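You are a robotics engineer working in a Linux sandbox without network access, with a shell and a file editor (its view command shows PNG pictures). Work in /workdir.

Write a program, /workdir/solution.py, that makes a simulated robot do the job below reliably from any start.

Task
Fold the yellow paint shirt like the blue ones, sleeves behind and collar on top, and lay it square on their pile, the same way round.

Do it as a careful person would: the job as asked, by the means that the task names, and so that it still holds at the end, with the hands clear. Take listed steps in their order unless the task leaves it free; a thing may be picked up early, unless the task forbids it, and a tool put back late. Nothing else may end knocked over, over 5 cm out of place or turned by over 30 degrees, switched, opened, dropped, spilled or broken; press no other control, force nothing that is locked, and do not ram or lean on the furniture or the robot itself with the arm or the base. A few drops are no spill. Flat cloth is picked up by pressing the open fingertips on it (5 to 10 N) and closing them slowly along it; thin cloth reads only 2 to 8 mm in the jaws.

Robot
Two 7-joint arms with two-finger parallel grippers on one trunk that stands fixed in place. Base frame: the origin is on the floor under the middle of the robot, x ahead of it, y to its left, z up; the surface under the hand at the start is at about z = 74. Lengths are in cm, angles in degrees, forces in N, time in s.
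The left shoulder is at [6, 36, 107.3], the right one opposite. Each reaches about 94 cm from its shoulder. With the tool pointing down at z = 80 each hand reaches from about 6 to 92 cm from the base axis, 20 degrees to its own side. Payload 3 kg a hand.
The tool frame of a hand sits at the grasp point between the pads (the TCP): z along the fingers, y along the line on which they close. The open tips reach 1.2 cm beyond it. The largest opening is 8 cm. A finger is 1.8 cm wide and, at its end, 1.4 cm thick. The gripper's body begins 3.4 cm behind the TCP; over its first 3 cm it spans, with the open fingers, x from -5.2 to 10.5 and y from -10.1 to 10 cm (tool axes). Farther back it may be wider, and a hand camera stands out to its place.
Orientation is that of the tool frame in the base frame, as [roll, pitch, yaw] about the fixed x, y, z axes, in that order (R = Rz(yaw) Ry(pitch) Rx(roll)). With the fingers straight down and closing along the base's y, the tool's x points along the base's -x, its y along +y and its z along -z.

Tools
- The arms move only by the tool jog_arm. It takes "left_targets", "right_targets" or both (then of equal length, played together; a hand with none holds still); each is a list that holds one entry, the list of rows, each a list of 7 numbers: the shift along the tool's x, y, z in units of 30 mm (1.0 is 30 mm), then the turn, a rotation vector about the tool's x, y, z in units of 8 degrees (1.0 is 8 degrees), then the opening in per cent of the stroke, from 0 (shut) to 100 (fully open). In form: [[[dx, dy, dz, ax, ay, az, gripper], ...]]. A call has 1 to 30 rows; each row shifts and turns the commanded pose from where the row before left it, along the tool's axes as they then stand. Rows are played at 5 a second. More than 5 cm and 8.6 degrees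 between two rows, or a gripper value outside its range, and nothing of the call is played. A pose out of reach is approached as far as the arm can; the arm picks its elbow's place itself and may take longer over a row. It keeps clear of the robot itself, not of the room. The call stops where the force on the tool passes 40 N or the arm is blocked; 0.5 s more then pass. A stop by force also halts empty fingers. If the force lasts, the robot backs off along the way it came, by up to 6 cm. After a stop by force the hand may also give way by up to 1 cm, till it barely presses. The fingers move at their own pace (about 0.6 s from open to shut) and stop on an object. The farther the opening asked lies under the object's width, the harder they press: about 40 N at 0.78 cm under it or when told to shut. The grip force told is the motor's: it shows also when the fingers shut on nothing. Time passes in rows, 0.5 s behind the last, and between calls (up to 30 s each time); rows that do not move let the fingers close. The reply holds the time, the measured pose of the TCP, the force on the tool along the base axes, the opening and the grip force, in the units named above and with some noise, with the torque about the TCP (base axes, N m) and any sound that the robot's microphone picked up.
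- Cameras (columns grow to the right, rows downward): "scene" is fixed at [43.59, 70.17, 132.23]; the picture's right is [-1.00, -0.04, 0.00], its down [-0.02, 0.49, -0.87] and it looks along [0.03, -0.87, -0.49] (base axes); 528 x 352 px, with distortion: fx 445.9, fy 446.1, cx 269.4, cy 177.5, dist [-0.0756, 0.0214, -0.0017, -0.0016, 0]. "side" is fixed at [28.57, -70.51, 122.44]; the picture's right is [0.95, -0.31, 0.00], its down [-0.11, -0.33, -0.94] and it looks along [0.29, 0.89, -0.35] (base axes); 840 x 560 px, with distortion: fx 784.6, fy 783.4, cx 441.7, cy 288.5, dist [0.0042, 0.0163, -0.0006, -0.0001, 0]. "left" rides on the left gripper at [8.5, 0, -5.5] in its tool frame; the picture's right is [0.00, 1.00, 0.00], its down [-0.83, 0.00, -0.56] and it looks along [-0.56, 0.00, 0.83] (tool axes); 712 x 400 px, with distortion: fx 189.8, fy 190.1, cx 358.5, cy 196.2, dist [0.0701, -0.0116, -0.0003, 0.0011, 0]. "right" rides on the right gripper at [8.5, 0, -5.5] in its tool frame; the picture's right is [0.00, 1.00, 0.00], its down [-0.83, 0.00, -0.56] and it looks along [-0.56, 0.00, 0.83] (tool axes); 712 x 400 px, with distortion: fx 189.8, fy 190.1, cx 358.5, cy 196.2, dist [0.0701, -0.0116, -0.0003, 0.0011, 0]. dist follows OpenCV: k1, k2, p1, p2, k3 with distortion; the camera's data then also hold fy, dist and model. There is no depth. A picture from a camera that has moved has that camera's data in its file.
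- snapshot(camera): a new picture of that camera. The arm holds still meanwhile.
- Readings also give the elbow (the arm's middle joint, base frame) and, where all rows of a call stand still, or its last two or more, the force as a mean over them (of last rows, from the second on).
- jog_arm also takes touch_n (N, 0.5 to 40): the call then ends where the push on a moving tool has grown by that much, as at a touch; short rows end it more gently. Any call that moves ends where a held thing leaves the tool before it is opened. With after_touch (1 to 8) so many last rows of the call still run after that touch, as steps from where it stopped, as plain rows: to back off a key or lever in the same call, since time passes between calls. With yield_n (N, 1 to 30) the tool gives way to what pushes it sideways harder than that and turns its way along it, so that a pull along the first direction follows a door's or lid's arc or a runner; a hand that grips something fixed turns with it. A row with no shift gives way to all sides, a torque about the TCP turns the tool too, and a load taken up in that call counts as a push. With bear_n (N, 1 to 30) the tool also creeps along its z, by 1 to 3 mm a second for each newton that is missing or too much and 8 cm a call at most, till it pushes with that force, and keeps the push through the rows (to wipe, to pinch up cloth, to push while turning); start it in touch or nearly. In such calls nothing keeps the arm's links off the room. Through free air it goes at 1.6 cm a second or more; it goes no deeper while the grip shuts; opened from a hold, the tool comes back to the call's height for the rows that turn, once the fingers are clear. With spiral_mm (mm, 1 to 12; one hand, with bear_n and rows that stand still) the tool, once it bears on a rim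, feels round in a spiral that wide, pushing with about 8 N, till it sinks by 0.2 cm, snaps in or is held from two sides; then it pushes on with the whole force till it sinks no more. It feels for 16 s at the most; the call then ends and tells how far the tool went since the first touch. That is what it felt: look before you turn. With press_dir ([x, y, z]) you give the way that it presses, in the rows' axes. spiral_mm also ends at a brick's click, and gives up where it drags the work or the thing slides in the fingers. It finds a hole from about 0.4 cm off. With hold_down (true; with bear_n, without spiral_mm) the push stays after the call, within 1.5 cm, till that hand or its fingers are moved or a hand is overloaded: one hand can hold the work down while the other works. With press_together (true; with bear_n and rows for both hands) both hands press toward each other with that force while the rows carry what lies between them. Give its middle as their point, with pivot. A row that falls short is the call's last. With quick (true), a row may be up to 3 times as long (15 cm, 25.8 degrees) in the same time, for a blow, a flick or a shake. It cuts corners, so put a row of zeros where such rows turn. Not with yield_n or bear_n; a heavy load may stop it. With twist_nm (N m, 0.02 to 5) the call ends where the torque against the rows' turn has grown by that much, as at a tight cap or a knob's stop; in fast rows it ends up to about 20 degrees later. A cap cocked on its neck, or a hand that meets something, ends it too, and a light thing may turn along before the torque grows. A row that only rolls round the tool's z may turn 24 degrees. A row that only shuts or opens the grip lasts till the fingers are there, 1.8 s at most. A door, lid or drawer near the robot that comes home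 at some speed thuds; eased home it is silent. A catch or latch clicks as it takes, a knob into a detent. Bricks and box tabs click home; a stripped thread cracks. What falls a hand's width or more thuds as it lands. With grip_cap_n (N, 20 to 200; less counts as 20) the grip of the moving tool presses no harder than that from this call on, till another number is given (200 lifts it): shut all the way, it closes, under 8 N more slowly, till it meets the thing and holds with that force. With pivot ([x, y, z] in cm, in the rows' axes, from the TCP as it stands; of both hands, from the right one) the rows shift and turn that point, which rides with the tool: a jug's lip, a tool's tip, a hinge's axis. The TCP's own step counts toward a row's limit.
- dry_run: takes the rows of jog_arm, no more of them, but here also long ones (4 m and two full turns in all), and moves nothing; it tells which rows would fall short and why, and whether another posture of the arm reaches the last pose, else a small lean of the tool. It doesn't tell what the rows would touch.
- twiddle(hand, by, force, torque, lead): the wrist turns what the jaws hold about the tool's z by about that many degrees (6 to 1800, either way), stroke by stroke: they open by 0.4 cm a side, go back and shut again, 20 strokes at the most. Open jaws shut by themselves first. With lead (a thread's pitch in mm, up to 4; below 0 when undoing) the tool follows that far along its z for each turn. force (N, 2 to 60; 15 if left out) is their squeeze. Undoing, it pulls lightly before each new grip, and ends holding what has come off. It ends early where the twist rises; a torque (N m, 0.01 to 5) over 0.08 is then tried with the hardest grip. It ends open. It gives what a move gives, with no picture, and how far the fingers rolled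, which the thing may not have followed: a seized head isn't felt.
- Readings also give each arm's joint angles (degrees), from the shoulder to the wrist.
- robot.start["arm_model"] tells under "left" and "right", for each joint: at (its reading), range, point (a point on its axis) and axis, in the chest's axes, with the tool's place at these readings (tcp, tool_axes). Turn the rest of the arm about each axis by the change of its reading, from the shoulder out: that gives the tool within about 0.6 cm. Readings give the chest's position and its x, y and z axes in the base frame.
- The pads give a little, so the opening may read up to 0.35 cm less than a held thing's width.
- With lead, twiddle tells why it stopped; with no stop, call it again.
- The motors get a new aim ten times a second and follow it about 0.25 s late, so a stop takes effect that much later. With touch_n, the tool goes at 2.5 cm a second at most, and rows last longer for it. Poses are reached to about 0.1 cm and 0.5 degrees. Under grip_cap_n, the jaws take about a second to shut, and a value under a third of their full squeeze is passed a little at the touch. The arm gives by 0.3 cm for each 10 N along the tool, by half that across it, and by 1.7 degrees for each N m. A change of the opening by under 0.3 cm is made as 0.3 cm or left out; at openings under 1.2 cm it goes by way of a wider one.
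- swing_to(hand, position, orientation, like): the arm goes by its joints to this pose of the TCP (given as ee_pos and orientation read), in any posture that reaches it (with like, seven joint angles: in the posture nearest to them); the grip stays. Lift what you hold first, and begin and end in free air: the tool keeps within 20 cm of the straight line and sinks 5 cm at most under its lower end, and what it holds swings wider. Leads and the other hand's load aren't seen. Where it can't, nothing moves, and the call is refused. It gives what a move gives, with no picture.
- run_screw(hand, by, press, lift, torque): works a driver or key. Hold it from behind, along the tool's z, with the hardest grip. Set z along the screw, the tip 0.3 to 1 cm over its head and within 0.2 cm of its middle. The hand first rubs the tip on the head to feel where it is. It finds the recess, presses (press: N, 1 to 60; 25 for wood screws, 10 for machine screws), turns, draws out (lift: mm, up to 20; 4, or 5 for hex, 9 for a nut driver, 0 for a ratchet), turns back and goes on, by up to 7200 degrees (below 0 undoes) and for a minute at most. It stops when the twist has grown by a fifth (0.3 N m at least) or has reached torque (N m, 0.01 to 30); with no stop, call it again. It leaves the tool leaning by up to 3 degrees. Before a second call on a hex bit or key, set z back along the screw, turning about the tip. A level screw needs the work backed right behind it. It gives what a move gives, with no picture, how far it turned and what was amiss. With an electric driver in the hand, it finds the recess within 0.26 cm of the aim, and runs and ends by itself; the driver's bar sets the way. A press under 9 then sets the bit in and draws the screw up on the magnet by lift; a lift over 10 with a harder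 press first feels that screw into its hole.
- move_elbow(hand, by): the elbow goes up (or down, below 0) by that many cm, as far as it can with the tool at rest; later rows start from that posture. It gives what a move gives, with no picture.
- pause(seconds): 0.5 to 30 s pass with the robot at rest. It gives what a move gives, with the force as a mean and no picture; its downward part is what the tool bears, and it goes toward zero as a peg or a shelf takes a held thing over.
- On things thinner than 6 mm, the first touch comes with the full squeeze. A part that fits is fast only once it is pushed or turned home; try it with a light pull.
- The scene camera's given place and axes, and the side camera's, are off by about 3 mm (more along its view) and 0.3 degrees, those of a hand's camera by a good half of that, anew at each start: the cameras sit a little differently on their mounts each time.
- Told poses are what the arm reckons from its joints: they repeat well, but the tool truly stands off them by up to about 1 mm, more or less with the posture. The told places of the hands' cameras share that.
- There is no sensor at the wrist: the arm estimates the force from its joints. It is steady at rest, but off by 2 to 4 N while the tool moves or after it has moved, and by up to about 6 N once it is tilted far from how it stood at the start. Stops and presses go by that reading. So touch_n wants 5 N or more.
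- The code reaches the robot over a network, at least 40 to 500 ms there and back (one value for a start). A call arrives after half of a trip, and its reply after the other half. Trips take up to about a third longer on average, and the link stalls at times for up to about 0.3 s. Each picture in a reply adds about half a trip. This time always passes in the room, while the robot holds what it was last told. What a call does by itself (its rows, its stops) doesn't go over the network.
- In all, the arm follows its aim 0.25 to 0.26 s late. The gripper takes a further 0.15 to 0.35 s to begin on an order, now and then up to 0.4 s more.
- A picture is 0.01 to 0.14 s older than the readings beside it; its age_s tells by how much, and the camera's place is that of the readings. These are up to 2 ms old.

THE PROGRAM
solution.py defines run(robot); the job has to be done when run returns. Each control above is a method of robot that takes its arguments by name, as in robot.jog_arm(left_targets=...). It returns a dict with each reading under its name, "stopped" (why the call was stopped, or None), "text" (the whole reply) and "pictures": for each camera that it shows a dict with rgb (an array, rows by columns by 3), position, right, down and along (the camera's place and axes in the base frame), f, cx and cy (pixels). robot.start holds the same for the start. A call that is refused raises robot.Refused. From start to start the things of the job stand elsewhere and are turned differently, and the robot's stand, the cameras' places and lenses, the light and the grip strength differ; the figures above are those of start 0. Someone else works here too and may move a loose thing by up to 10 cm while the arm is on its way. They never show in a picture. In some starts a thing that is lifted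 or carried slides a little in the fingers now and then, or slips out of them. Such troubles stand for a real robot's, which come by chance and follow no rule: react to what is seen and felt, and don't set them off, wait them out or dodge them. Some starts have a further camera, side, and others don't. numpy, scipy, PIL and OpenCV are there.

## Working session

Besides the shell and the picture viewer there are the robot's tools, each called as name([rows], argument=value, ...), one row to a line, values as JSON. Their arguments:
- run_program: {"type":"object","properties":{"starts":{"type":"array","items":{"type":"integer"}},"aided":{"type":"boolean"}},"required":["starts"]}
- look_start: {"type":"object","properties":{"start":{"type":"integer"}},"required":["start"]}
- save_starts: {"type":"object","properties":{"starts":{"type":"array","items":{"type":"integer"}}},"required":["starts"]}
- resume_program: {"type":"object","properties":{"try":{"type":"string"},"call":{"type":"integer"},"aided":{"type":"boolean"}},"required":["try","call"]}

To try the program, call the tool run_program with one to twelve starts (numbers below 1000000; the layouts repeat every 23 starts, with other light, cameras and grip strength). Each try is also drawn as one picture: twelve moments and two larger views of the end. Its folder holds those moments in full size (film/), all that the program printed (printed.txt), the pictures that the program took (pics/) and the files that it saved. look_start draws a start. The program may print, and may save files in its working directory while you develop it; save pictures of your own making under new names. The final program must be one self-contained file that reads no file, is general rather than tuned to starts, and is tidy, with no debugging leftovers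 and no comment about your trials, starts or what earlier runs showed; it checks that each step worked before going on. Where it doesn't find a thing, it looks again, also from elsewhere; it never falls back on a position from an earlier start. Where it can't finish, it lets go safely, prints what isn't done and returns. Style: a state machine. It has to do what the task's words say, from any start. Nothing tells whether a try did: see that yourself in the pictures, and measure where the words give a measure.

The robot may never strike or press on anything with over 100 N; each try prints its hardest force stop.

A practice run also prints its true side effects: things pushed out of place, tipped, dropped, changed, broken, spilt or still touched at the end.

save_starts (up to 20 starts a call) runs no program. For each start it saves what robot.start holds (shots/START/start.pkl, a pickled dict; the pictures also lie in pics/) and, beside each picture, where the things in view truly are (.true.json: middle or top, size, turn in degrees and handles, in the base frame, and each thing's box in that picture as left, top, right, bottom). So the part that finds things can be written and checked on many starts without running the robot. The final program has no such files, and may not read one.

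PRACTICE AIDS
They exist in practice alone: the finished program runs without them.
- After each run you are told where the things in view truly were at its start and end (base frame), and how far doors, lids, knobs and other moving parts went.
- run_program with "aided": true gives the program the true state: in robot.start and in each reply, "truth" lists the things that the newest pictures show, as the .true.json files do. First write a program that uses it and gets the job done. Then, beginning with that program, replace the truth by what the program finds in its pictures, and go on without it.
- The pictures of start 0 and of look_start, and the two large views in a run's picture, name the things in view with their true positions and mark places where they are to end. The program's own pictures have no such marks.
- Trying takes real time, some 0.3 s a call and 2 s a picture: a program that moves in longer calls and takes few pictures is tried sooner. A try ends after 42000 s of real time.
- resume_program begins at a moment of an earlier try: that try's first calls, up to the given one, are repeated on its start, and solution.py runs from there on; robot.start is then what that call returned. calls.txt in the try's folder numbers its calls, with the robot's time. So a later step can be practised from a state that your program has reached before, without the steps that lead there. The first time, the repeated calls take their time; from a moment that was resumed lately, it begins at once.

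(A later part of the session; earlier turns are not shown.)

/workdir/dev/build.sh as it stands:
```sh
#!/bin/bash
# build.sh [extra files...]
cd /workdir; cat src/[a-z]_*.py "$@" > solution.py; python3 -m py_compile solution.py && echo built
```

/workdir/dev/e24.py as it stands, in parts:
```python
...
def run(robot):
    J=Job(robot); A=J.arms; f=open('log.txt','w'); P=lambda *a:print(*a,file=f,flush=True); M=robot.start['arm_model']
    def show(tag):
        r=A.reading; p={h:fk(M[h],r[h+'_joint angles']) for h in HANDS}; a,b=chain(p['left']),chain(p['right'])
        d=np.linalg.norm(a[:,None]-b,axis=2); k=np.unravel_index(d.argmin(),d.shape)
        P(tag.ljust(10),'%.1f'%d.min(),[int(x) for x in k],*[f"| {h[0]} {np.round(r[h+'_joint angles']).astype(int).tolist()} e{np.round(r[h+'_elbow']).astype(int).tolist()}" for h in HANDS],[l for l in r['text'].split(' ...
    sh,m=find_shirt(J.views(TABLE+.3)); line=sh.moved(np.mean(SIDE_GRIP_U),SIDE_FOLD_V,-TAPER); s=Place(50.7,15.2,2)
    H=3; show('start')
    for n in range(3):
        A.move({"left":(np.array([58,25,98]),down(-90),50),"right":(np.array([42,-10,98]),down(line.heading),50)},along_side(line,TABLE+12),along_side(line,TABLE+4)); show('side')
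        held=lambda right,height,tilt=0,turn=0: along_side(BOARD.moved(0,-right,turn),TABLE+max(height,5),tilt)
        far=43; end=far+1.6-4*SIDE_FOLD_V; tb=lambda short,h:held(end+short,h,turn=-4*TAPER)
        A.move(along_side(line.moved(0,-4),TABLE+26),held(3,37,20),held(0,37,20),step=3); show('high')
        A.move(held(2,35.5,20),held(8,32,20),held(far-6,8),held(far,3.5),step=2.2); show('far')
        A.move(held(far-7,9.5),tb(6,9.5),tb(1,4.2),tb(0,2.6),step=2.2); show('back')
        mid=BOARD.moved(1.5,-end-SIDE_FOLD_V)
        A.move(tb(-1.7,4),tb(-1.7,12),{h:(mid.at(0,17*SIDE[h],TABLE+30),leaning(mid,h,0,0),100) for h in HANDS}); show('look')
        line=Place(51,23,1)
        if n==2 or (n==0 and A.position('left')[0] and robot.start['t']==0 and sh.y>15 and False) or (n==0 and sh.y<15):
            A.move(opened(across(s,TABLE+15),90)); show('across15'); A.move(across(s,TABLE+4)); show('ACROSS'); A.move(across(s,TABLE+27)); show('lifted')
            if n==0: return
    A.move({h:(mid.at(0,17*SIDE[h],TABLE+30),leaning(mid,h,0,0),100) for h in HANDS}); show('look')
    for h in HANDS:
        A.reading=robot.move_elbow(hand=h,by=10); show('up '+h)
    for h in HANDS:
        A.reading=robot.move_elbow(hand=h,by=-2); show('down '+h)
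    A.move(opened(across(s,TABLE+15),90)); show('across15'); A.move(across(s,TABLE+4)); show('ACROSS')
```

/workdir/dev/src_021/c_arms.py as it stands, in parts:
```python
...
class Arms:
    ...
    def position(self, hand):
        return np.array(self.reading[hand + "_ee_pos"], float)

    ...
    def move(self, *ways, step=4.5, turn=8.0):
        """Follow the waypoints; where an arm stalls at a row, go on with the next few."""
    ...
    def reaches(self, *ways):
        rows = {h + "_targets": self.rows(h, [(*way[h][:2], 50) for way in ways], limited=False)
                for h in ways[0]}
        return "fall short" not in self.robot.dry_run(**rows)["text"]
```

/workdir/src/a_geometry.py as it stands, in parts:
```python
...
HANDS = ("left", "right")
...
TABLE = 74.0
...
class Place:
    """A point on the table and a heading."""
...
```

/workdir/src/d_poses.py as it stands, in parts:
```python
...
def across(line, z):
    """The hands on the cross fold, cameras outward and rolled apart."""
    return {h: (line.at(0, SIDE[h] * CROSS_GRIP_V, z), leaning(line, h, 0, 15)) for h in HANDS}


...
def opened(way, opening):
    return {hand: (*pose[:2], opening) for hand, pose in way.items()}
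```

```bash
cd /workdir && tail -n 40 runs/030_*/log.txt | cut -c1-200
```

```text
==> runs/030_start0/log.txt <==
start      58.3 [39, 35] | l [5, -3, 1, 127, 0, 56, 6] e[12, 35, 139] | r [5, 9, 4, 119, -1, 52, 9] e[19, -34, 137] []
side       25.3 [17, 28] | l [8, 56, 16, 79, -18, 48, -155] e[36, 30, 119] | r [40, 37, 18, 116, -22, 30, 77] e[24, -18, 128] []
high       14.6 [15, 33] | l [-2, 15, 11, 93, -23, 77, -162] e[22, 35, 136] | r [42, 24, 31, 90, -5, 51, 69] e[17, -20, 133] []
far        29.2 [18, 35] | l [26, 72, 18, 48, -20, 64, -136] e[34, 19, 110] | r [24, 13, 14, 159, -17, 9, 51] e[19, -28, 136] []
back       27.4 [18, 27] | l [-6, 43, 18, 103, -20, 38, -155] e[33, 36, 125] | r [49, 41, 18, 105, -21, 37, 78] e[22, -14, 126] []
look       34.3 [39, 39] | l [-11, -14, 17, 138, 5, 55, -85] e[6, 34, 140] | r [5, 7, 31, 115, -4, 58, -55] e[17, -31, 138] []
across15   13.1 [39, 39] | l [-3, 5, 21, 145, 26, 28, -94] e[17, 34, 138] | r [12, 31, 33, 114, -9, 30, -44] e[27, -27, 131] []
ACROSS     12.9 [39, 39] | l [-4, 24, 22, 142, 29, 11, -100] e[26, 34, 133] | r [18, 44, 26, 111, -15, 20, -43] e[31, -24, 125] []
lifted     13.1 [39, 39] | l [-5, -11, 20, 141, 25, 48, -90] e[8, 33, 140] | r [6, 19, 40, 112, -2, 44, -47] e[22, -29, 135] []

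==> runs/030_start1/log.txt <==
start      49.4 [35, 39] | l [3, -27, 5, 158, 3, 49, 6] e[-1, 36, 139] | r [17, -3, 5, 123, 0, 60, 21] e[12, -34, 139] []
side       27.1 [18, 25] | l [3, 38, 7, 111, -8, 32, -162] e[32, 34, 127] | r [52, 42, 18, 105, -20, 36, 79] e[21, -13, 125] []
high       14.8 [15, 32] | l [-3, 15, 12, 94, -23, 77, -162] e[22, 35, 136] | r [46, 23, 27, 90, -3, 51, 68] e[17, -20, 134] []
far        29.4 [18, 35] | l [25, 71, 19, 49, -21, 63, -135] e[34, 20, 110] | r [28, 12, 10, 159, -15, 8, 50] e[18, -28, 136] []
back       27.7 [18, 27] | l [-6, 42, 19, 103, -20, 38, -155] e[33, 36, 125] | r [52, 40, 14, 106, -16, 36, 75] e[21, -14, 126] []
look       33.7 [35, 35] | l [-12, -14, 18, 138, 5, 55, -84] e[7, 34, 140] | r [12, 7, 24, 115, -4, 59, -56] e[17, -30, 138] []
across15   12.8 [39, 39] | l [-4, 5, 22, 145, 28, 28, -95] e[16, 34, 138] | r [17, 29, 28, 115, -4, 30, -48] e[26, -26, 131] []
ACROSS     12.9 [39, 39] | l [-4, 24, 22, 142, 29, 12, -100] e[26, 34, 133] | r [21, 43, 23, 112, -9, 19, -46] e[30, -23, 125] []
lifted     13.0 [39, 39] | l [-5, -10, 20, 141, 25, 48, -89] e[8, 33, 140] | r [12, 18, 34, 111, 2, 44, -50] e[21, -28, 135] []

==> runs/030_start21/log.txt <==
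start      45.0 [39, 35] | l [11, -13, 7, 132, 2, 61, 17] e[7, 35, 140] | r [10, -8, 5, 136, 1, 53, 14] e[9, -35, 140] []
side       28.6 [18, 33] | l [16, 60, 14, 70, -15, 52, -144] e[36, 25, 116] | r [32, 24, 16, 139, -21, 18, 64] e[22, -23, 133] []
high       14.6 [15, 33] | l [-3, 15, 12, 93, -23, 77, -161] e[22, 35, 136] | r [41, 24, 32, 90, -5, 51, 69] e[17, -20, 134] []
far        29.6 [18, 35] | l [25, 71, 20, 48, -21, 63, -135] e[34, 20, 110] | r [25, 13, 13, 159, -18, 8, 52] e[19, -28, 136] []
back       27.3 [18, 27] | l [-6, 43, 19, 103, -21, 37, -154] e[33, 36, 125] | r [48, 41, 18, 105, -21, 37, 79] e[22, -14, 126] []
look       34.3 [39, 39] | l [-12, -14, 18, 138, 6, 55, -86] e[7, 34, 140] | r [4, 8, 32, 114, -5, 59, -55] e[17, -31, 138] []
across15   13.0 [39, 39] | l [-4, 5, 22, 145, 26, 28, -93] e[16, 34, 138] | r [13, 30, 32, 114, -7, 30, -46] e[26, -27, 131] []
ACROSS     13.0 [39, 39] | l [-4, 24, 22, 142, 27, 11, -99] e[26, 34, 133] | r [19, 44, 25, 112, -13, 19, -44] e[31, -24, 125] []
lifted     13.0 [39, 39] | l [-6, -11, 21, 141, 25, 47, -90] e[8, 33, 140] | r [8, 18, 38, 112, 0, 44, -48] e[21, -29, 135] []

==> runs/030_start6/log.txt <==
start      53.9 [35, 39] | l [8, 5, 5, 125, -1, 51, 13] e[16, 34, 138] | r [4, 3, 2, 117, 0, 60, 6] e[16, -35, 138] []
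side       29.6 [19, 29] | l [8, 46, 18, 99, -21, 39, -145] e[34, 30, 124] | r [41, 29, 20, 132, -25, 23, 84] e[21, -20, 131] []
high       14.7 [15, 33] | l [-5, 15, 14, 94, -24, 77, -162] e[22, 35, 136] | r [41, 24, 33, 90, -6, 51, 69] e[18, -20, 133] []
far        29.3 [18, 35] | l [25, 72, 20, 46, -22, 64, -135] e[34, 20, 109] | r [24, 13, 14, 159, -20, 9, 54] e[19, -28, 136] []
back       27.4 [18, 27] | l [-7, 43, 20, 103, -22, 38, -154] e[33, 37, 125] | r [47, 41, 19, 106, -22, 37, 79] e[22, -14, 126] []
look       34.0 [39, 39] | l [-13, -14, 19, 138, 5, 55, -85] e[7, 33, 140] | r [2, 8, 34, 115, -5, 58, -55] e[17, -31, 138] []
across15   12.8 [39, 39] | l [-5, 5, 23, 145, 27, 28, -94] e[17, 34, 138] | r [11, 31, 34, 114, -10, 30, -44] e[27, -27, 131] []
ACROSS     13.0 [39, 39] | l [-5, 24, 23, 142, 28, 12, -100] e[26, 35, 133] | r [17, 44, 26, 112, -16, 20, -41] e[31, -25, 125] []
lifted     12.8 [39, 39] | l [-6, -11, 22, 141, 25, 48, -89] e[8, 33, 140] | r [5, 20, 41, 111, -3, 44, -47] e[22, -29, 135] []

==> runs/030_start7/log.txt <==
start      49.6 [39, 39] | l [7, -23, 3, 142, 2, 61, 9] e[1, 36, 140] | r [12, -6, 6, 126, 1, 61, 17] e[10, -34, 140] []
side       30.9 [20, 35] | l [6, 43, 5, 100, -5, 37, -146] e[33, 32, 125] | r [40, 32, 16, 124, -20, 26, 51] e[23, -19, 130] []
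high       14.7 [15, 32] | l [-2, 15, 11, 94, -23, 77, -162] e[22, 35, 136] | r [44, 23, 28, 90, -4, 51, 68] e[17, -20, 134] []
far        29.6 [19, 35] | l [25, 70, 19, 50, -20, 62, -136] e[34, 20, 110] | r [27, 13, 12, 159, -15, 9, 50] e[18, -28, 136] []
back       27.7 [18, 27] | l [-6, 42, 20, 103, -21, 38, -154] e[33, 36, 125] | r [52, 40, 15, 106, -17, 36, 76] e[21, -14, 126] []
look       34.0 [39, 39] | l [-11, -14, 17, 138, 4, 56, -84] e[7, 34, 140] | r [9, 8, 26, 115, -3, 58, -56] e[17, -31, 138] []
across15   13.0 [39, 39] | l [-3, 5, 20, 145, 28, 28, -95] e[17, 34, 138] | r [17, 29, 28, 114, -3, 30, -48] e[26, -26, 131] []
ACROSS     13.0 [39, 39] | l [-2, 24, 21, 142, 29, 12, -100] e[26, 34, 133] | r [22, 42, 22, 112, -8, 19, -47] e[30, -23, 125] []
lifted     13.2 [39, 39] | l [-3, -11, 19, 141, 25, 47, -89] e[8, 33, 140] | r [12, 18, 33, 112, 2, 44, -50] e[21, -28, 135] []

==> runs/030_start9/log.txt <==
start      58.7 [39, 37] | l [-3, -4, 0, 123, 0, 61, -3] e[12, 36, 139] | r [11, 15, 5, 103, -1, 62, 16] e[22, -32, 136] []
side       18.6 [16, 23] | l [3, 54, 18, 82, -21, 47, -172] e[36, 32, 119] | r [50, 55, 16, 81, -18, 47, 91] e[24, -11, 119] []
high       15.6 [15, 34] | l [-22, 17, 34, 94, -29, 78, -158] e[22, 38, 136] | r [42, 24, 31, 90, -6, 51, 70] e[17, -20, 133] []
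far        29.8 [18, 35] | l [20, 74, 33, 47, -35, 66, -132] e[35, 21, 109] | r [25, 13, 13, 159, -18, 9, 52] e[19, -28, 136] []
back       29.1 [19, 31] | l [-20, 48, 34, 102, -38, 42, -145] e[34, 41, 124] | r [50, 40, 17, 106, -19, 36, 77] e[21, -14, 126] []
look       33.9 [35, 35] | l [-36, -18, 41, 138, 14, 56, -91] e[6, 30, 139] | r [5, 8, 31, 115, -5, 59, -55] e[17, -31, 138] []
side       29.2 [19, 30] | l [-25, 52, 40, 100, -45, 46, -142] e[34, 43, 122] | r [39, 46, 29, 103, -33, 40, 85] e[25, -16, 124] []
high       16.3 [15, 35] | l [-35, 21, 50, 94, -35, 81, -155] e[23, 40, 135] | r [31, 27, 45, 91, -14, 51, 73] e[20, -21, 133] []
far        30.3 [18, 35] | l [17, 78, 42, 45, -44, 69, -129] e[35, 21, 108] | r [11, 14, 24, 158, -32, 10, 63] e[20, -30, 136] []
back       29.6 [19, 30] | l [-28, 54, 45, 101, -50, 48, -139] e[34, 44, 121] | r [40, 44, 27, 105, -30, 39, 84] e[24, -16, 125] []
look       34.0 [32, 35] | l [-55, -25, 58, 137, 25, 59, -100] e[6, 24, 138] | r [-18, 11, 56, 115, -11, 59, -51] e[18, -33, 137] []
side       18.9 [16, 22] | l [-139, -49, 147, 101, 37, 42, -190] e[30, 21, 123] | r [30, 52, 39, 101, -45, 45, 92] e[28, -17, 122] []
```

```bash
cd /workdir && python3 - <<'E'
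s=open('dev/e24.py').read()
a=s.index("        line=Place(51,23,1)")
s=s[:a]+'''        line=Place(51,23,1)
        LIKE={'left':[-11,-14,17,138,5,55,-85],'right':[7,7,29,115,-4,58,-55]}
        for h in HANDS:
            t=A.reading['t']
            try: A.reading=robot.swing_to(hand=h,position=A.reading[h+'_ee_pos'],orientation=A.reading[h+'_orientation'],like=LIKE[h]); show('swung %.1f'%(A.reading['t']-t)); P('    ',A.reading['stopped'],A.position(h))
            except robot.Refused as e: P('refused',e)
    A.move(opened(across(s,TABLE+15),90)); show('across15'); A.move(across(s,TABLE+4)); show('ACROSS')
    for g in (4.8,4.4,4.0,3.6,3.2,2.8):
        globals()['CROSS_GRIP_V']=g
        P(g,A.reaches(across(s,TABLE+4),across(s,TABLE+27)))
        A.move(across(s,TABLE+4),step=0.3); show('g%.1f'%g)
        if 'leant' in A.reading['text']: break
'''
open('dev/e25.py','w').write(s)
E
dev/build.sh dev/e25.py
```

```text
built
```

run_program(starts=[9,6], aided=true)

```text
start 9: the program crashed; ended at 103 s after 35 calls; force stops 1, the hardest at 44 N; side effects: none; picture: runs/031_start9/film.png
truly, at the start (base frame, cm): yellow paint shirt middle [56.3, 12.5, 74.2], its own corners (two of the hem, then the upper outer ends) [[40.0, 35.9, 74.2], [28.9, 4.5, 74.2], [58.7, -15.1, 74.3], [75.5, 32.5, 74.3]], the middle of its top edge [75.4, 5.8, 74.2], 100% lying open; folded blue paint shirt middle [47.5, -37.7, 77.1], turned -90.0 degrees; folded blue paint shirt middle [48.5, -37.4, 75.0], turned -92.0 degrees
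truly, at the end (base frame, cm): yellow paint shirt middle [56.3, 12.5, 74.2], its own corners (two of the hem, then the upper outer ends) [[40.0, 35.9, 74.2], [28.9, 4.5, 74.2], [58.7, -15.1, 74.3], [75.5, 32.5, 74.3]], the middle of its top edge [75.4, 5.8, 74.2], 100% lying open
Traceback (most recent call last):
  File "solution.py", line 958, in run
    A.move(across(s,TABLE+4),step=0.3); show('g%.1f'%g)
    ~~~~~~^^^^^^^^^^^^^^^^^^^^^^^^^^^^
  File "solution.py", line 430, in move
    raise Trouble(stopped)
<run_path>.Trouble: stopped in row 4 (left hand): the force on the tool passed its limit at 44 N (the readings are from after the stop) (hand on the other arm); the commanded pose is now the measured one

start 6: the program crashed; ended at 99 s after 35 calls; force stops 1, the hardest at 43 N; side effects: none; picture: runs/031_start6/film.png
truly, at the start (base frame, cm): yellow paint shirt middle [49.6, 0.6, 74.2], its own corners (two of the hem, then the upper outer ends) [[27.0, 18.0, 74.2], [26.0, -15.3, 74.2], [60.3, -25.0, 74.3], [61.9, 25.5, 74.3]], the middle of its top edge [69.9, 0.0, 74.2], 100% lying open; folded blue paint shirt middle [43.7, -43.1, 77.1], turned -94.0 degrees; folded blue paint shirt middle [44.6, -43.2, 75.0], turned -97.0 degrees
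truly, at the end (base frame, cm): yellow paint shirt middle [49.6, 0.6, 74.2], its own corners (two of the hem, then the upper outer ends) [[27.0, 18.0, 74.2], [26.0, -15.3, 74.2], [60.3, -25.0, 74.3], [61.9, 25.5, 74.3]], the middle of its top edge [69.9, 0.0, 74.2], 100% lying open
truly, parts that move: door lever turns from 0 (shut) to 40 (open) degrees: -0 at the start, -0 to -0 on the way, -0 at the end
Traceback (most recent call last):
  File "solution.py", line 958, in run
    A.move(across(s,TABLE+4),step=0.3); show('g%.1f'%g)
    ~~~~~~^^^^^^^^^^^^^^^^^^^^^^^^^^^^
  File "solution.py", line 430, in move
    raise Trouble(stopped)
<run_path>.Trouble: stopped in row 4 (right hand): the force on the tool passed its limit at 43 N (the readings are from after the stop) (hand on the other arm); the commanded pose is now the measured one
```

```bash
cd /workdir && tail -n 60 runs/031_*/log.txt | cut -c1-200 | grep -v "^far\|^back"
```

```text
==> runs/031_start6/log.txt <==
start      53.9 [35, 39] | l [8, 5, 5, 125, -1, 51, 13] e[16, 34, 138] | r [4, 3, 2, 117, 0, 60, 6] e[16, -35, 138] []
side       29.5 [19, 29] | l [8, 46, 18, 99, -21, 39, -145] e[34, 30, 124] | r [41, 29, 20, 132, -25, 23, 84] e[21, -20, 131] []
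high       14.7 [15, 33] | l [-5, 15, 14, 94, -24, 77, -162] e[22, 35, 136] | r [41, 24, 33, 90, -6, 51, 69] e[18, -20, 133] []
look       34.1 [39, 39] | l [-13, -14, 19, 138, 6, 55, -85] e[7, 33, 140] | r [4, 8, 32, 115, -5, 59, -55] e[17, -31, 138] []
swung 1.0  34.0 [39, 39] | l [-13, -14, 19, 138, 6, 55, -85] e[7, 33, 140] | r [4, 8, 32, 114, -5, 59, -54] e[17, -31, 138] []
     None [ 51.52  31.13 103.95]
swung 1.2  34.0 [39, 39] | l [-13, -14, 19, 138, 6, 55, -85] e[7, 33, 140] | r [4, 8, 32, 114, -5, 59, -54] e[17, -31, 138] []
     None [ 53.42  -2.83 104.12]
side       27.9 [18, 27] | l [-11, 46, 24, 102, -27, 38, -151] e[34, 38, 124] | r [41, 45, 26, 103, -30, 38, 84] e[24, -15, 124] []
high       15.1 [15, 33] | l [-15, 16, 26, 93, -27, 78, -160] e[22, 37, 136] | r [34, 26, 41, 90, -11, 52, 72] e[19, -21, 133] []
look       34.3 [39, 39] | l [-25, -15, 30, 138, 9, 56, -88] e[6, 32, 140] | r [-12, 10, 49, 115, -8, 59, -52] e[18, -32, 138] []
swung 1.6  34.3 [39, 39] | l [-10, -14, 16, 138, 4, 55, -84] e[7, 34, 140] | r [-12, 10, 49, 115, -8, 59, -52] e[18, -32, 138] []
     None [ 51.7   31.09 104.12]
swung 1.6  34.3 [39, 39] | l [-10, -14, 16, 138, 4, 55, -84] e[7, 34, 140] | r [3, 8, 33, 115, -4, 58, -55] e[17, -31, 138] []
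     None [ 53.31  -3.15 104.02]
side       27.6 [18, 27] | l [-9, 45, 22, 102, -25, 38, -152] e[34, 37, 124] | r [40, 46, 27, 103, -32, 39, 84] e[25, -15, 124] []
high       15.2 [15, 33] | l [-14, 16, 25, 94, -26, 78, -160] e[22, 36, 136] | r [33, 26, 42, 90, -12, 52, 72] e[19, -21, 133] []
look       34.2 [39, 39] | l [-24, -15, 29, 138, 9, 56, -88] e[6, 32, 140] | r [-13, 11, 50, 115, -9, 59, -52] e[18, -32, 137] []
swung 1.4  34.1 [39, 39] | l [-10, -14, 16, 138, 4, 55, -84] e[7, 34, 140] | r [-13, 10, 50, 115, -9, 59, -52] e[18, -32, 137] []
     None [ 51.51  30.97 104.04]
swung 1.7  34.3 [39, 39] | l [-10, -14, 16, 138, 4, 55, -84] e[7, 34, 140] | r [7, 8, 29, 115, -4, 59, -56] e[17, -31, 138] []
     None [ 53.43  -3.16 103.86]
across15   12.9 [39, 39] | l [-2, 5, 20, 145, 27, 28, -94] e[17, 34, 138] | r [15, 30, 30, 114, -6, 30, -47] e[26, -26, 131] []
ACROSS     12.9 [39, 39] | l [-3, 24, 21, 142, 29, 12, -100] e[26, 34, 133] | r [20, 43, 24, 112, -11, 19, -45] e[30, -24, 125] []
4.8 True
g4.8       12.3 [39, 39] | l [-2, 24, 21, 142, 29, 12, -100] e[26, 34, 133] | r [21, 43, 23, 111, -11, 20, -44] e[30, -23, 125] []
4.4 True
g4.4       11.4 [39, 39] | l [-2, 24, 22, 142, 30, 11, -100] e[26, 34, 133] | r [21, 43, 23, 111, -11, 20, -45] e[30, -23, 125] []
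4.0 True
g4.0       10.6 [39, 39] | l [-2, 25, 21, 142, 29, 12, -99] e[26, 34, 133] | r [22, 44, 23, 110, -11, 20, -44] e[30, -23, 125] []
3.6 True
g3.6       10.2 [39, 39] | l [-6, 26, 25, 142, 22, 10, -93] e[27, 35, 133] | r [22, 44, 24, 110, -11, 20, -45] e[30, -23, 125] []
3.2 True
g3.2       10.2 [39, 39] | l [-15, 27, 31, 143, 11, 9, -85] e[27, 37, 132] | r [21, 44, 24, 110, -10, 19, -45] e[30, -23, 125] []
2.8 True

==> runs/031_start9/log.txt <==
start      58.7 [39, 37] | l [-3, -4, 0, 123, 0, 61, -3] e[12, 36, 139] | r [11, 15, 5, 103, -1, 62, 16] e[22, -32, 136] []
side       18.6 [16, 23] | l [3, 54, 18, 82, -21, 47, -172] e[36, 32, 119] | r [50, 54, 16, 81, -18, 47, 92] e[24, -11, 119] []
high       15.6 [15, 34] | l [-24, 17, 36, 94, -30, 78, -158] e[22, 38, 136] | r [44, 23, 29, 90, -4, 51, 68] e[17, -20, 133] []
look       34.1 [39, 39] | l [-36, -18, 41, 138, 14, 56, -91] e[6, 30, 139] | r [6, 7, 30, 115, -4, 58, -55] e[17, -31, 138] []
swung 2.0  34.0 [39, 39] | l [-10, -14, 16, 138, 4, 55, -84] e[7, 34, 140] | r [6, 7, 30, 115, -4, 58, -55] e[17, -31, 138] []
     None [ 51.54  30.89 104.01]
swung 1.2  34.0 [39, 39] | l [-10, -14, 16, 138, 5, 55, -84] e[7, 34, 140] | r [6, 7, 30, 115, -4, 58, -55] e[17, -31, 138] []
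     None [ 53.19  -3.07 104.04]
side       27.7 [18, 27] | l [-10, 45, 22, 102, -25, 38, -152] e[34, 38, 124] | r [41, 45, 26, 103, -30, 39, 84] e[25, -15, 124] []
high       15.2 [15, 33] | l [-14, 16, 25, 93, -27, 78, -160] e[22, 37, 136] | r [34, 26, 41, 90, -11, 52, 72] e[19, -20, 133] []
look       34.2 [39, 39] | l [-23, -15, 29, 138, 8, 56, -87] e[7, 32, 140] | r [-12, 9, 49, 115, -8, 58, -53] e[18, -32, 138] []
swung 1.5  34.1 [35, 35] | l [-11, -14, 16, 138, 4, 56, -84] e[7, 34, 140] | r [-12, 9, 49, 115, -8, 58, -52] e[18, -32, 138] []
     None [ 51.63  30.93 104.01]
swung 1.7  34.2 [39, 39] | l [-11, -14, 16, 138, 4, 56, -84] e[7, 34, 140] | r [3, 7, 33, 115, -4, 58, -55] e[17, -31, 138] []
     None [ 53.24  -3.09 104.15]
side       27.7 [18, 27] | l [-10, 45, 22, 102, -26, 38, -152] e[34, 38, 124] | r [40, 46, 27, 103, -32, 39, 84] e[25, -15, 124] []
high       15.2 [15, 33] | l [-15, 16, 25, 94, -27, 78, -160] e[22, 37, 136] | r [33, 27, 42, 90, -13, 52, 73] e[19, -21, 133] []
look       34.1 [39, 39] | l [-24, -15, 29, 138, 9, 56, -87] e[6, 32, 140] | r [-13, 10, 49, 115, -9, 59, -52] e[18, -32, 138] []
swung 1.5  34.1 [39, 39] | l [-12, -14, 17, 138, 5, 56, -85] e[7, 34, 140] | r [-13, 10, 49, 115, -9, 59, -52] e[18, -32, 137] []
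     None [ 51.71  30.95 104.1 ]
swung 1.8  34.1 [39, 39] | l [-12, -14, 17, 138, 5, 56, -85] e[7, 34, 140] | r [7, 8, 29, 115, -4, 58, -55] e[17, -31, 138] []
     None [ 53.38  -3.02 104.01]
across15   13.0 [39, 39] | l [-4, 5, 21, 145, 27, 28, -94] e[17, 34, 138] | r [15, 30, 30, 114, -5, 30, -47] e[26, -26, 131] []
ACROSS     12.8 [39, 39] | l [-3, 24, 22, 142, 28, 12, -99] e[26, 34, 133] | r [20, 43, 24, 112, -11, 19, -46] e[30, -24, 125] []
4.8 True
g4.8       12.4 [39, 39] | l [-4, 24, 22, 142, 28, 12, -99] e[26, 34, 133] | r [21, 43, 23, 111, -11, 19, -45] e[30, -23, 125] []
4.4 True
g4.4       11.4 [39, 39] | l [-3, 24, 22, 142, 28, 12, -99] e[26, 34, 133] | r [21, 43, 24, 110, -10, 21, -45] e[30, -23, 125] []
4.0 True
g4.0       10.5 [39, 39] | l [-1, 25, 21, 142, 28, 11, -97] e[26, 34, 133] | r [22, 44, 23, 110, -10, 20, -44] e[30, -23, 125] []
3.6 True
g3.6       10.2 [39, 39] | l [-3, 25, 23, 142, 28, 11, -98] e[26, 34, 133] | r [22, 44, 23, 110, -11, 20, -44] e[30, -23, 125] []
3.2 True
g3.2       10.2 [39, 39] | l [-13, 27, 30, 142, 14, 9, -88] e[27, 37, 132] | r [21, 44, 24, 110, -10, 19, -46] e[30, -23, 125] []
2.8 True
```

```bash
cd /workdir && ls src dev runs | head -100 && wc -l src/*.py && cat src/e_job.py
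```

```text
dev:
build.sh
crop.py
crops.py
debug.py
e1.py
e2.py
e20.py
e21.py
e22.py
e23.py
e24.py
e25.py
e3.py
e4.py
e5.py
e6.py
e7.py
e8.py
endpiles.json
ends.py
exp.py
grid.py
layouts.py
lib.py
m1.png
m2.png
m3.png
meas.py
mont.py
one.py
src_016
src_020
src_021
src_old
strips.py
summ.py
sweep.txt
t1.py
t10.py
t11.py
t12.py
t13.py
t14.py
t15.py
t16.py
t17.py
t18.py
t2.py
t3.py
t4.py
t5.py
t6.py
t7.py
t8.py
t9.py
tab.py
tops.py
var.py
vis.py

runs:
003_start0
004_start0
005_start0
006_start0
007_start0
008_start0
009_start0
010_start0
011_start19
011_start3
011_start6
012_start1
012_start10
012_start11
012_start13
012_start17
012_start2
012_start22
012_start3
012_start4
012_start5
012_start8
012_start9
013_start14
013_start15
013_start19
013_start3
013_start5
013_start8
014_start0
014_start1
014_start11
014_start14
014_start15
014_start18
014_start20
014_start22
014_start5
  102 src/a_geometry.py
  252 src/b_vision.py
  102 src/c_arms.py
   92 src/d_poses.py
  374 src/e_job.py
  922 total
# ---------------------------------------------------------------- the job

HOLDS_FLAPS = 0.5        # the least jaw gap with the folded-in sides caught as well
BOARD = Place(50, 33, 3)     # where both arms can draw the shirt out to the right
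EASY_SHIRT = Place(31, 8, 0)     # where both arms take the open shirt with ease
EASY_PILE = (50, -15)        # toward where a far pile is slid
DRAWN_AT = (29, 16)          # where on the open shirt the fingertips draw it along
OUTLOOKS = (
    {"left": (np.array([50, 32, 104]), down(-90)), "right": (np.array([43, -38, 106]), down(0))},
    {"left": (np.array([54, 18, 108]), down(-60)), "right": (np.array([52, -46, 106]), down(70))},
    {"left": (np.array([60, 36, 106]), down(-110)), "right": (np.array([50, -10, 106]), down(60))},
)
MOST_OVERHANG = 1.1      # how far a side of the laid shirt may stand over the pile's edge
PAT_V = 8.2              # how far in a side is patted, as it springs back a little
MOST_SETBACKS, MOST_SLIDES, MOST_PATS = 5, 3, 4


class Job:
    """A state machine: each state is a method that returns the next one.

    survey -> take_side -> fold_sides -> take_middle -> carry -> aim -> lay -> check -> finish
    A pile beyond the left hand's reach is slid nearer by fetch_pile and back by finish.
    Any Trouble leads through let_go back to survey, which tells from the
    pictures how far the work has come.
    """

    def __init__(self, robot):
        self.robot, self.arms = robot, Arms(robot)
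        self.pictures = {camera: robot.start["pictures"][camera] for camera in HANDS}
        self.tints = {}
        self.pile = self.strip = None
        self.line = self.footprint = None      # the next fold line, and the cloth's outline and place
        self.home = None        # where a fetched pile belongs
        self.seat = None        # the pile's place as seen from the shirt on it
        self.bulge = None       # the laid shirt's outermost point, in the pile's frame
        self.style = STYLES[0]
        self.setbacks = self.doubts = self.draws = self.refolds = 0
        self.fetches = self.aims = self.pats = self.returns = 0
        self.undone = "the yellow shirt is not folded"

    # ------------------------------------------------------------ helpers

    def look(self, cameras=HANDS):
        self.pictures = {c: self.robot.snapshot(camera=c)["pictures"][c] for c in cameras}

    def views(self, z):
        for camera, picture in self.pictures.items():
            self.tints[camera] = self.tints.get(camera) or tint_of(picture)
        return [TopView(p, self.tints[c] or Tint(), z) for c, p in self.pictures.items()]

    def view_pile(self, z):
        """Look straight down on the pile, with the left hand out of the way."""
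        self.arms.move(opened({"left": OUTLOOKS[0]["left"],
                               "right": (self.pile.at(-1, 0, PILE_TOP + 29), down(self.pile.heading))}, 100))
        self.look(("right",))
        return self.views(z)

    def locate_pile(self):
        pile, shown = find_pile(self.view_pile(PILE_TOP - 0.7))
        if shown < 0.7:
            raise Trouble("the pile is not where it was seen")
        self.pile = pile

    def confirm_cloth(self):
        self.look()
        if self.doubts < 3 and not lies_at(self.views(TABLE + 0.5), *self.footprint):
            self.doubts += 1
            raise Trouble("the shirt no longer lies where it was seen")

    def pinch(self, least_gap):
        """Close the fingertips slowly along the cloth; if they catch too little, spread it again."""
        arms, opening = self.arms, self.arms.opening["left"]
        arms.grip(HANDS, opening, rows=6, bear_n=7.5)
        arms.grip(HANDS, 0, rows=4, bear_n=7.5)
        if arms.reading["stopped"] or max(map(arms.gap, HANDS)) > 1.2:
            arms.grip(HANDS, 0, rows=2, bear_n=7.5)
        if min(map(arms.gap, HANDS)) < least_gap:
            arms.grip(HANDS, opening, rows=10, bear_n=7.5)
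            raise Trouble("the fingers caught too little cloth")

    def slide_pile(self, goal):
        """Push the pile to the goal, with both fingertips of the right hand at the foot of one side."""
        start, end = goal.local(self.pile.at(0, 0)), np.zeros(2)
        behind = np.array([slant_of(start), np.sign(start[1])])
        rotation = leaning(goal, "right", 0, 15 if start[1] < 0 else -32)

        def beside(middle, gap, height):
            return {"right": (goal.at(*middle + (10.3 + gap) * behind, TABLE + height), rotation, 100)}

        self.arms.move(beside(start, 4.5, 20))
        self.arms.move(beside(start, 4.5, 4), beside(start, 3.5, 1.75), step=2.5)
        self.arms.move(beside(end, 0, 1.75), step=0.7)
        self.pile = goal
        self.arms.move(beside(end, 4, 3), beside(end, 4.5, 20), step=3)

    def over_pile(self, *points):
        return [over_pile(self.pile, point, self.style) for point in points]

    def choose_style(self, *ways_before):
        for self.style in STYLES:
            if self.arms.reaches(*ways_before, *self.over_pile(LOOKING, *LAYING, *LEAVING)):
                return True
        self.style = STYLES[0]
        return False

    def side_lifted(self):
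        return along_side(self.line.moved(0, -4), TABLE + 26)

    def way_to_pile(self):
        return across(self.line, TABLE + 27), across(Place(58, -5, self.pile.heading / 2), TABLE + 28)

    def pile_is_away(self):
        return self.home is not None and self.pile.differs(self.home, 3, 15)

    def recognise(self):
        """The state that goes on from how the shirt lies in the pictures, if any."""
        shirt, match = find_shirt(self.views(TABLE + 0.3))
        if match > 0.88:
            self.line = shirt.moved(np.mean(SIDE_GRIP_U), SIDE_FOLD_V, -TAPER)
            self.strip, self.footprint = None, (SHIRT, shirt)
            return self.take_side
        cloth = find_packet(self.views(TABLE + 0.7), 0)
        if cloth is None:
            return None
        if not cloth.place.differs(self.pile, 12, 180):
            return self.check
        if not (40 < cloth.length < 48 and cloth.print_area > 30 and cloth.print_at[0] > 2):
            return None
        self.strip, self.footprint = cloth, (cloth.outline, cloth.place)
        neat = 16.6 < cloth.width < 20.5 and cloth.fill > 0.94 and cloth.print_at[1] > -1.8
        if neat or self.refolds >= 2:
            return self.take_middle
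        print(f"The sides are not folded evenly ({cloth}); folding them again.")
        self.refolds += 1
        self.line = cloth.place.moved(np.mean(SIDE_GRIP_U) - cloth.length / 2,
                                      min(cloth.print_at[1] + SIDE_FOLD_V, cloth.width / 2 - 0.3))
        return self.take_side

    # ------------------------------------------------------------ states

    def survey(self):
        """Find the pile and the shirt, from further places while one of them is unclear."""
        best, state = 0.5, None
        for outlook in OUTLOOKS if self.setbacks or self.draws else (None, *OUTLOOKS):
            if outlook:
                self.arms.move(opened(outlook, 100))
                self.look()
            pile, shown = find_pile(self.views(PILE_TOP - 0.7))
            if shown > best:
                self.pile, best = pile, shown
            if self.pile:
                state = self.recognise() or state
            if state and (best > 0.85 or state == self.check):
                break
        if not state:
            self.undone += ": it does not lie flat in view" if self.pile else ": the pile is not in view"
        return state or self.finish

    def draw_nearer(self):
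        """Draw the open shirt along under the left fingertips, to where both hands can take it."""
        def over(shirt, z):
            return {"left": (shirt.at(*DRAWN_AT, z), down(shirt.heading - 90), 100)}

        self.draws += 1
        arms, shirt = self.arms, self.footprint[1]
        arms.move({**opened(OUTLOOKS[0], 100), **over(shirt, TABLE + 16)})
        self.confirm_cloth()
        arms.move(over(shirt, TABLE + 2.1))
        arms.grip(["left"], 100, rows=5, bear_n=5)
        track = arms.tracks([over(EASY_SHIRT, arms.position("left")[2])], step=0.8, turn=0.8)["left"]
        arms.jog({"left": arms.rows("left", track[:30])}, bear_n=5)
        self.withdraw()
        return self.survey

    def take_side(self):
        """Pinch the left fold line at the hem and at the shoulder."""
        line = self.line
        approach = ({"left": (np.array([58, 25, 98]), down(-90), 50),
                     "right": (np.array([42, -10, 98]), down(line.heading), 50)}, along_side(line, TABLE + 12))
        reachable = self.arms.reaches(*approach, along_side(line, TABLE + 1.5), self.side_lifted())
        if not reachable and self.strip is None and self.draws < MOST_SLIDES:
            return self.draw_nearer
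        self.arms.move(*approach)
        self.confirm_cloth()
        self.arms.move(along_side(line, TABLE + 2.1))
        self.pinch(HOLDS_CLOTH)
        self.arms.move(along_side(line, TABLE + 6), step=3)
        return self.fold_sides

    def fold_sides(self):
        """Let the left side fall behind, draw the shirt out face down and turn it back over the right side."""
        def held(right, height, tilt=0, turn=0):
            return along_side(BOARD.moved(0, -right, turn), TABLE + height, tilt)

        def turned_back(short, height):
            return held(end + short, height, turn=-4 * TAPER)

        pile_edge = max(self.pile.at(*corner)[1] for corner in FOLDED)
        far = BOARD.y - np.clip(pile_edge + 6, -10, -2)
        end = far + 1.6 - 4 * SIDE_FOLD_V
        self.arms.move(self.side_lifted(), held(3, 37, 20), held(0, 37, 20), step=3)
        self.arms.move(held(2, 35.5, 20), held(8, 32, 20), held(far - 6, 8), held(far, 3.5), step=2.2)
        self.arms.move(held(far - 7, 9.5), turned_back(6, 9.5), turned_back(1, 4.2), turned_back(0, 2.6), step=2.2)
        self.arms.move(opened(turned_back(-0.3, 2.7), 30))
        middle = BOARD.moved(1.5, -end - SIDE_FOLD_V)
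        self.arms.move(turned_back(-1.7, 4), turned_back(-1.7, 12),
                       {h: (middle.at(0, 17 * SIDE[h], TABLE + 30), leaning(middle, h, 0, 0), 100) for h in HANDS})
        self.look()
        self.undone = "the yellow shirt is only partly folded"
        state = self.recognise()
        if not state:
            raise Trouble("the shirt does not lie as a strip")
        return state

    def fetch_pile(self):
        """Slide the pile to the left till both hands can reach over it."""
        self.fetches += 1
        self.locate_pile()
        self.home = self.home or self.pile
        way = self.pile.local(EASY_PILE)
        goals = [self.pile.moved(slant_of(way) * shift, shift) for shift in np.arange(4, max(way[1] - 6, 5))]
        self.slide_pile(min(goals, key=lambda goal: max(shortfall(goal), 0.9)))
        self.locate_pile()
        return self.take_middle

    def take_middle(self):
        """Pinch the cross fold through all its layers."""
        self.line = line = self.strip.place.moved(CROSS_FOLD_U - self.strip.length / 2, 0)
        reachable = shortfall(self.pile) < 2.8
        if reachable:
            self.arms.move(opened(across(line, TABLE + 15), 90))
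            reachable = self.choose_style(*self.way_to_pile())
        if not reachable and self.fetches < MOST_SLIDES and self.pile.local(EASY_PILE)[1] > 10:
            return self.fetch_pile
        if not reachable:
            self.undone += ": the pile is out of reach"
            return self.finish
        self.confirm_cloth()
        self.arms.move(across(line, TABLE + 2.6))
        self.pinch(HOLDS_FLAPS if self.setbacks < 3 else HOLDS_CLOTH)
        return self.carry

    def carry(self):
        """Lift the strip, so that it hangs folded in half, and bring it over the pile."""
        lifted, halfway = self.way_to_pile()
        self.arms.move(lifted, step=2.5)
        self.arms.move(halfway, *self.over_pile(LOOKING), step=3.5, turn=6)
        self.aims = 0
        return self.aim

    def aim(self):
        """Look at the pile once more, and follow it if it has been moved."""
        self.aims += 1
        self.look()
        seen, shown = find_pile(self.views(PILE_TOP - 0.7), self.pile)
        if shown > 0.3 and not seen.differs(self.pile, 1.5, 6):
            self.pile = self.pile.halfway_to(seen)
            return self.lay
        if self.aims > 4:
            raise Trouble("the pile cannot be seen clearly")
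        if shown > 0.3:
            self.pile = seen
            self.choose_style()
        self.arms.move(*self.over_pile(LOOKING if shown > 0.3 else (LOOKING[0] - 4 * self.aims, 30, 30)), step=3, turn=6)
        return self.aim

    def lay(self):
        """Set the collar end down and lay the fold back to the pile's near edge."""
        self.arms.move(*self.over_pile(*LAYING), step=2)
        self.undone = "the yellow shirt does not lie neatly on the pile"
        self.arms.move(opened(*self.over_pile(LAYING[-1]), 35))
        self.arms.move(*self.over_pile(*LEAVING), step=2)
        pile = self.pile
        self.arms.move({"left": (np.array([pile.x, pile.y + 24, PILE_TOP + 20]), leaning(pile, "left", 15, 25)),
                        "right": (pile.at(-3, -10, PILE_TOP + 20), leaning(pile, "right", 0, 10))})
        return self.check

    def check(self):
        """Measure the folded shirt against the pile, with the hands clear."""
        views = self.view_pile(PILE_TOP + 1.2)
        packet = find_packet(views, self.pile.heading)
        if packet is None:
            raise Trouble("the shirt is not on the pile")
        if self.seat:
            self.pile = packet.place.moved(*self.seat)
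        self.seat = (*packet.place.local(self.pile.at(0, 0)), self.pile.heading - packet.place.heading)
        faults = faults_of(packet, self.pile, area(largest(views[0].blue)))
        self.undone = f"the yellow shirt is on the pile, but {' and '.join(faults)}" if faults else None
        print(f"The folded shirt measures {packet}; the pile is at {self.pile}.")
        cloth = self.pile.local(packet.points)
        self.bulge = cloth[np.abs(cloth[:, 1]).argmax()]
        overhang = abs(self.bulge[1]) - FOLDED_SIZE[1] / 2
        return self.pat if MOST_OVERHANG < overhang < 5 and self.pats < MOST_PATS else self.finish

    def pat(self):
        """Push in a side that bulges over the pile's edge, with the fingertips just above the pile."""
        self.pats += 1
        u, side = np.clip(self.bulge[0], -6.5, 6.5), np.sign(self.bulge[1])
        rotation, clear = leaning(self.pile, "right", 0, -15 * side), abs(self.bulge[1]) + 3

        def beside(v, height):
            return {"right": (self.pile.at(u, side * v, PILE_TOP + height), rotation, 40)}

        self.arms.move(beside(clear, 12))
        self.arms.move(beside(clear, 1.8), step=2.5)
        self.seat = None
        self.arms.move(beside(PAT_V, 1.8), step=0.7)
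        self.arms.move(beside(clear, 2.3), beside(clear, 14), step=2)
        return self.check

    def finish(self):
        """Slide a fetched pile back to where it stood, and leave the hands clear."""
        self.withdraw()
        if not self.pile_is_away() or self.returns >= MOST_SLIDES:
            return None
        self.returns += 1
        self.slide_pile(self.home)
        if self.seat:
            return self.check
        self.locate_pile()
        return self.finish

    def let_go(self):
        """Put down what the hands hold, and look at things anew."""
        arms = self.arms
        shut = [h for h in HANDS if arms.opening[h] == 0]
        if any(map(arms.holds, shut)):
            near_pile = any(np.linalg.norm(self.pile.local(arms.position(h))) < 25 for h in shut)
            floor = (PILE_TOP if near_pile else TABLE) + 5
            with suppress(Trouble):
                arms.move({h: arms.raised(h, min(floor, arms.position(h)[2])) for h in shut}, step=3)
        if shut:
            arms.grip(shut, 50, rows=2)
        self.withdraw()
        return self.survey if self.setbacks <= MOST_SETBACKS else self.finish

    def withdraw(self):
        """Lift the hands clear of the table."""
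        arms = self.arms
        low = [h for h in HANDS if arms.position(h)[2] < TABLE + 20]
        if low:
            with suppress(Trouble):
                arms.move({h: arms.raised(h, TABLE + 22) for h in low})


def slant_of(way):
    """How far the pile goes along u for each cm to the side, within what a push at its side allows."""
    return np.clip(way[0] / max(abs(way[1]), 1), -0.35, 0.35)


def faults_of(packet, pile, uncovered):
    """In what the folded shirt differs from those under it."""
    cloth, half = pile.local(packet.points), np.array(FOLDED_SIZE) / 2
    low, high = cloth.min(axis=0), cloth.max(axis=0)
    tests = {"it is not of the pile's size": np.abs(high - low - FOLDED_SIZE).max() > 2.5,
             "it is off the pile's edges": np.abs([low + half, high - half]).max() > 2.5 or uncovered > 60,
             "it lies askew": abs(wrap(packet.place.heading - pile.heading)) > 8,
             "it is not smooth and square": packet.fill < 0.9 or packet.print_area < 75,
             "its collar is out of place": packet.print_at[0] > 0 or abs(packet.print_at[1]) > 2.5}
    return [fault for fault, failed in tests.items() if failed]


def run(robot):
    job = Job(robot)
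    state = job.survey
    while state:
        try:
            state = state()
        except (Trouble, robot.Refused) as trouble:
            print(f"Setback in {state.__name__}: {trouble}.")
            job.setbacks += 1
            state = job.let_go if job.setbacks <= MOST_SETBACKS + 1 else None
    undone = "; ".join(filter(None, [job.undone, job.pile_is_away() and "the pile is not back in its place"]))
    print(f"Not done: {undone}." if undone else "Done: the yellow shirt lies folded on the pile.")
```

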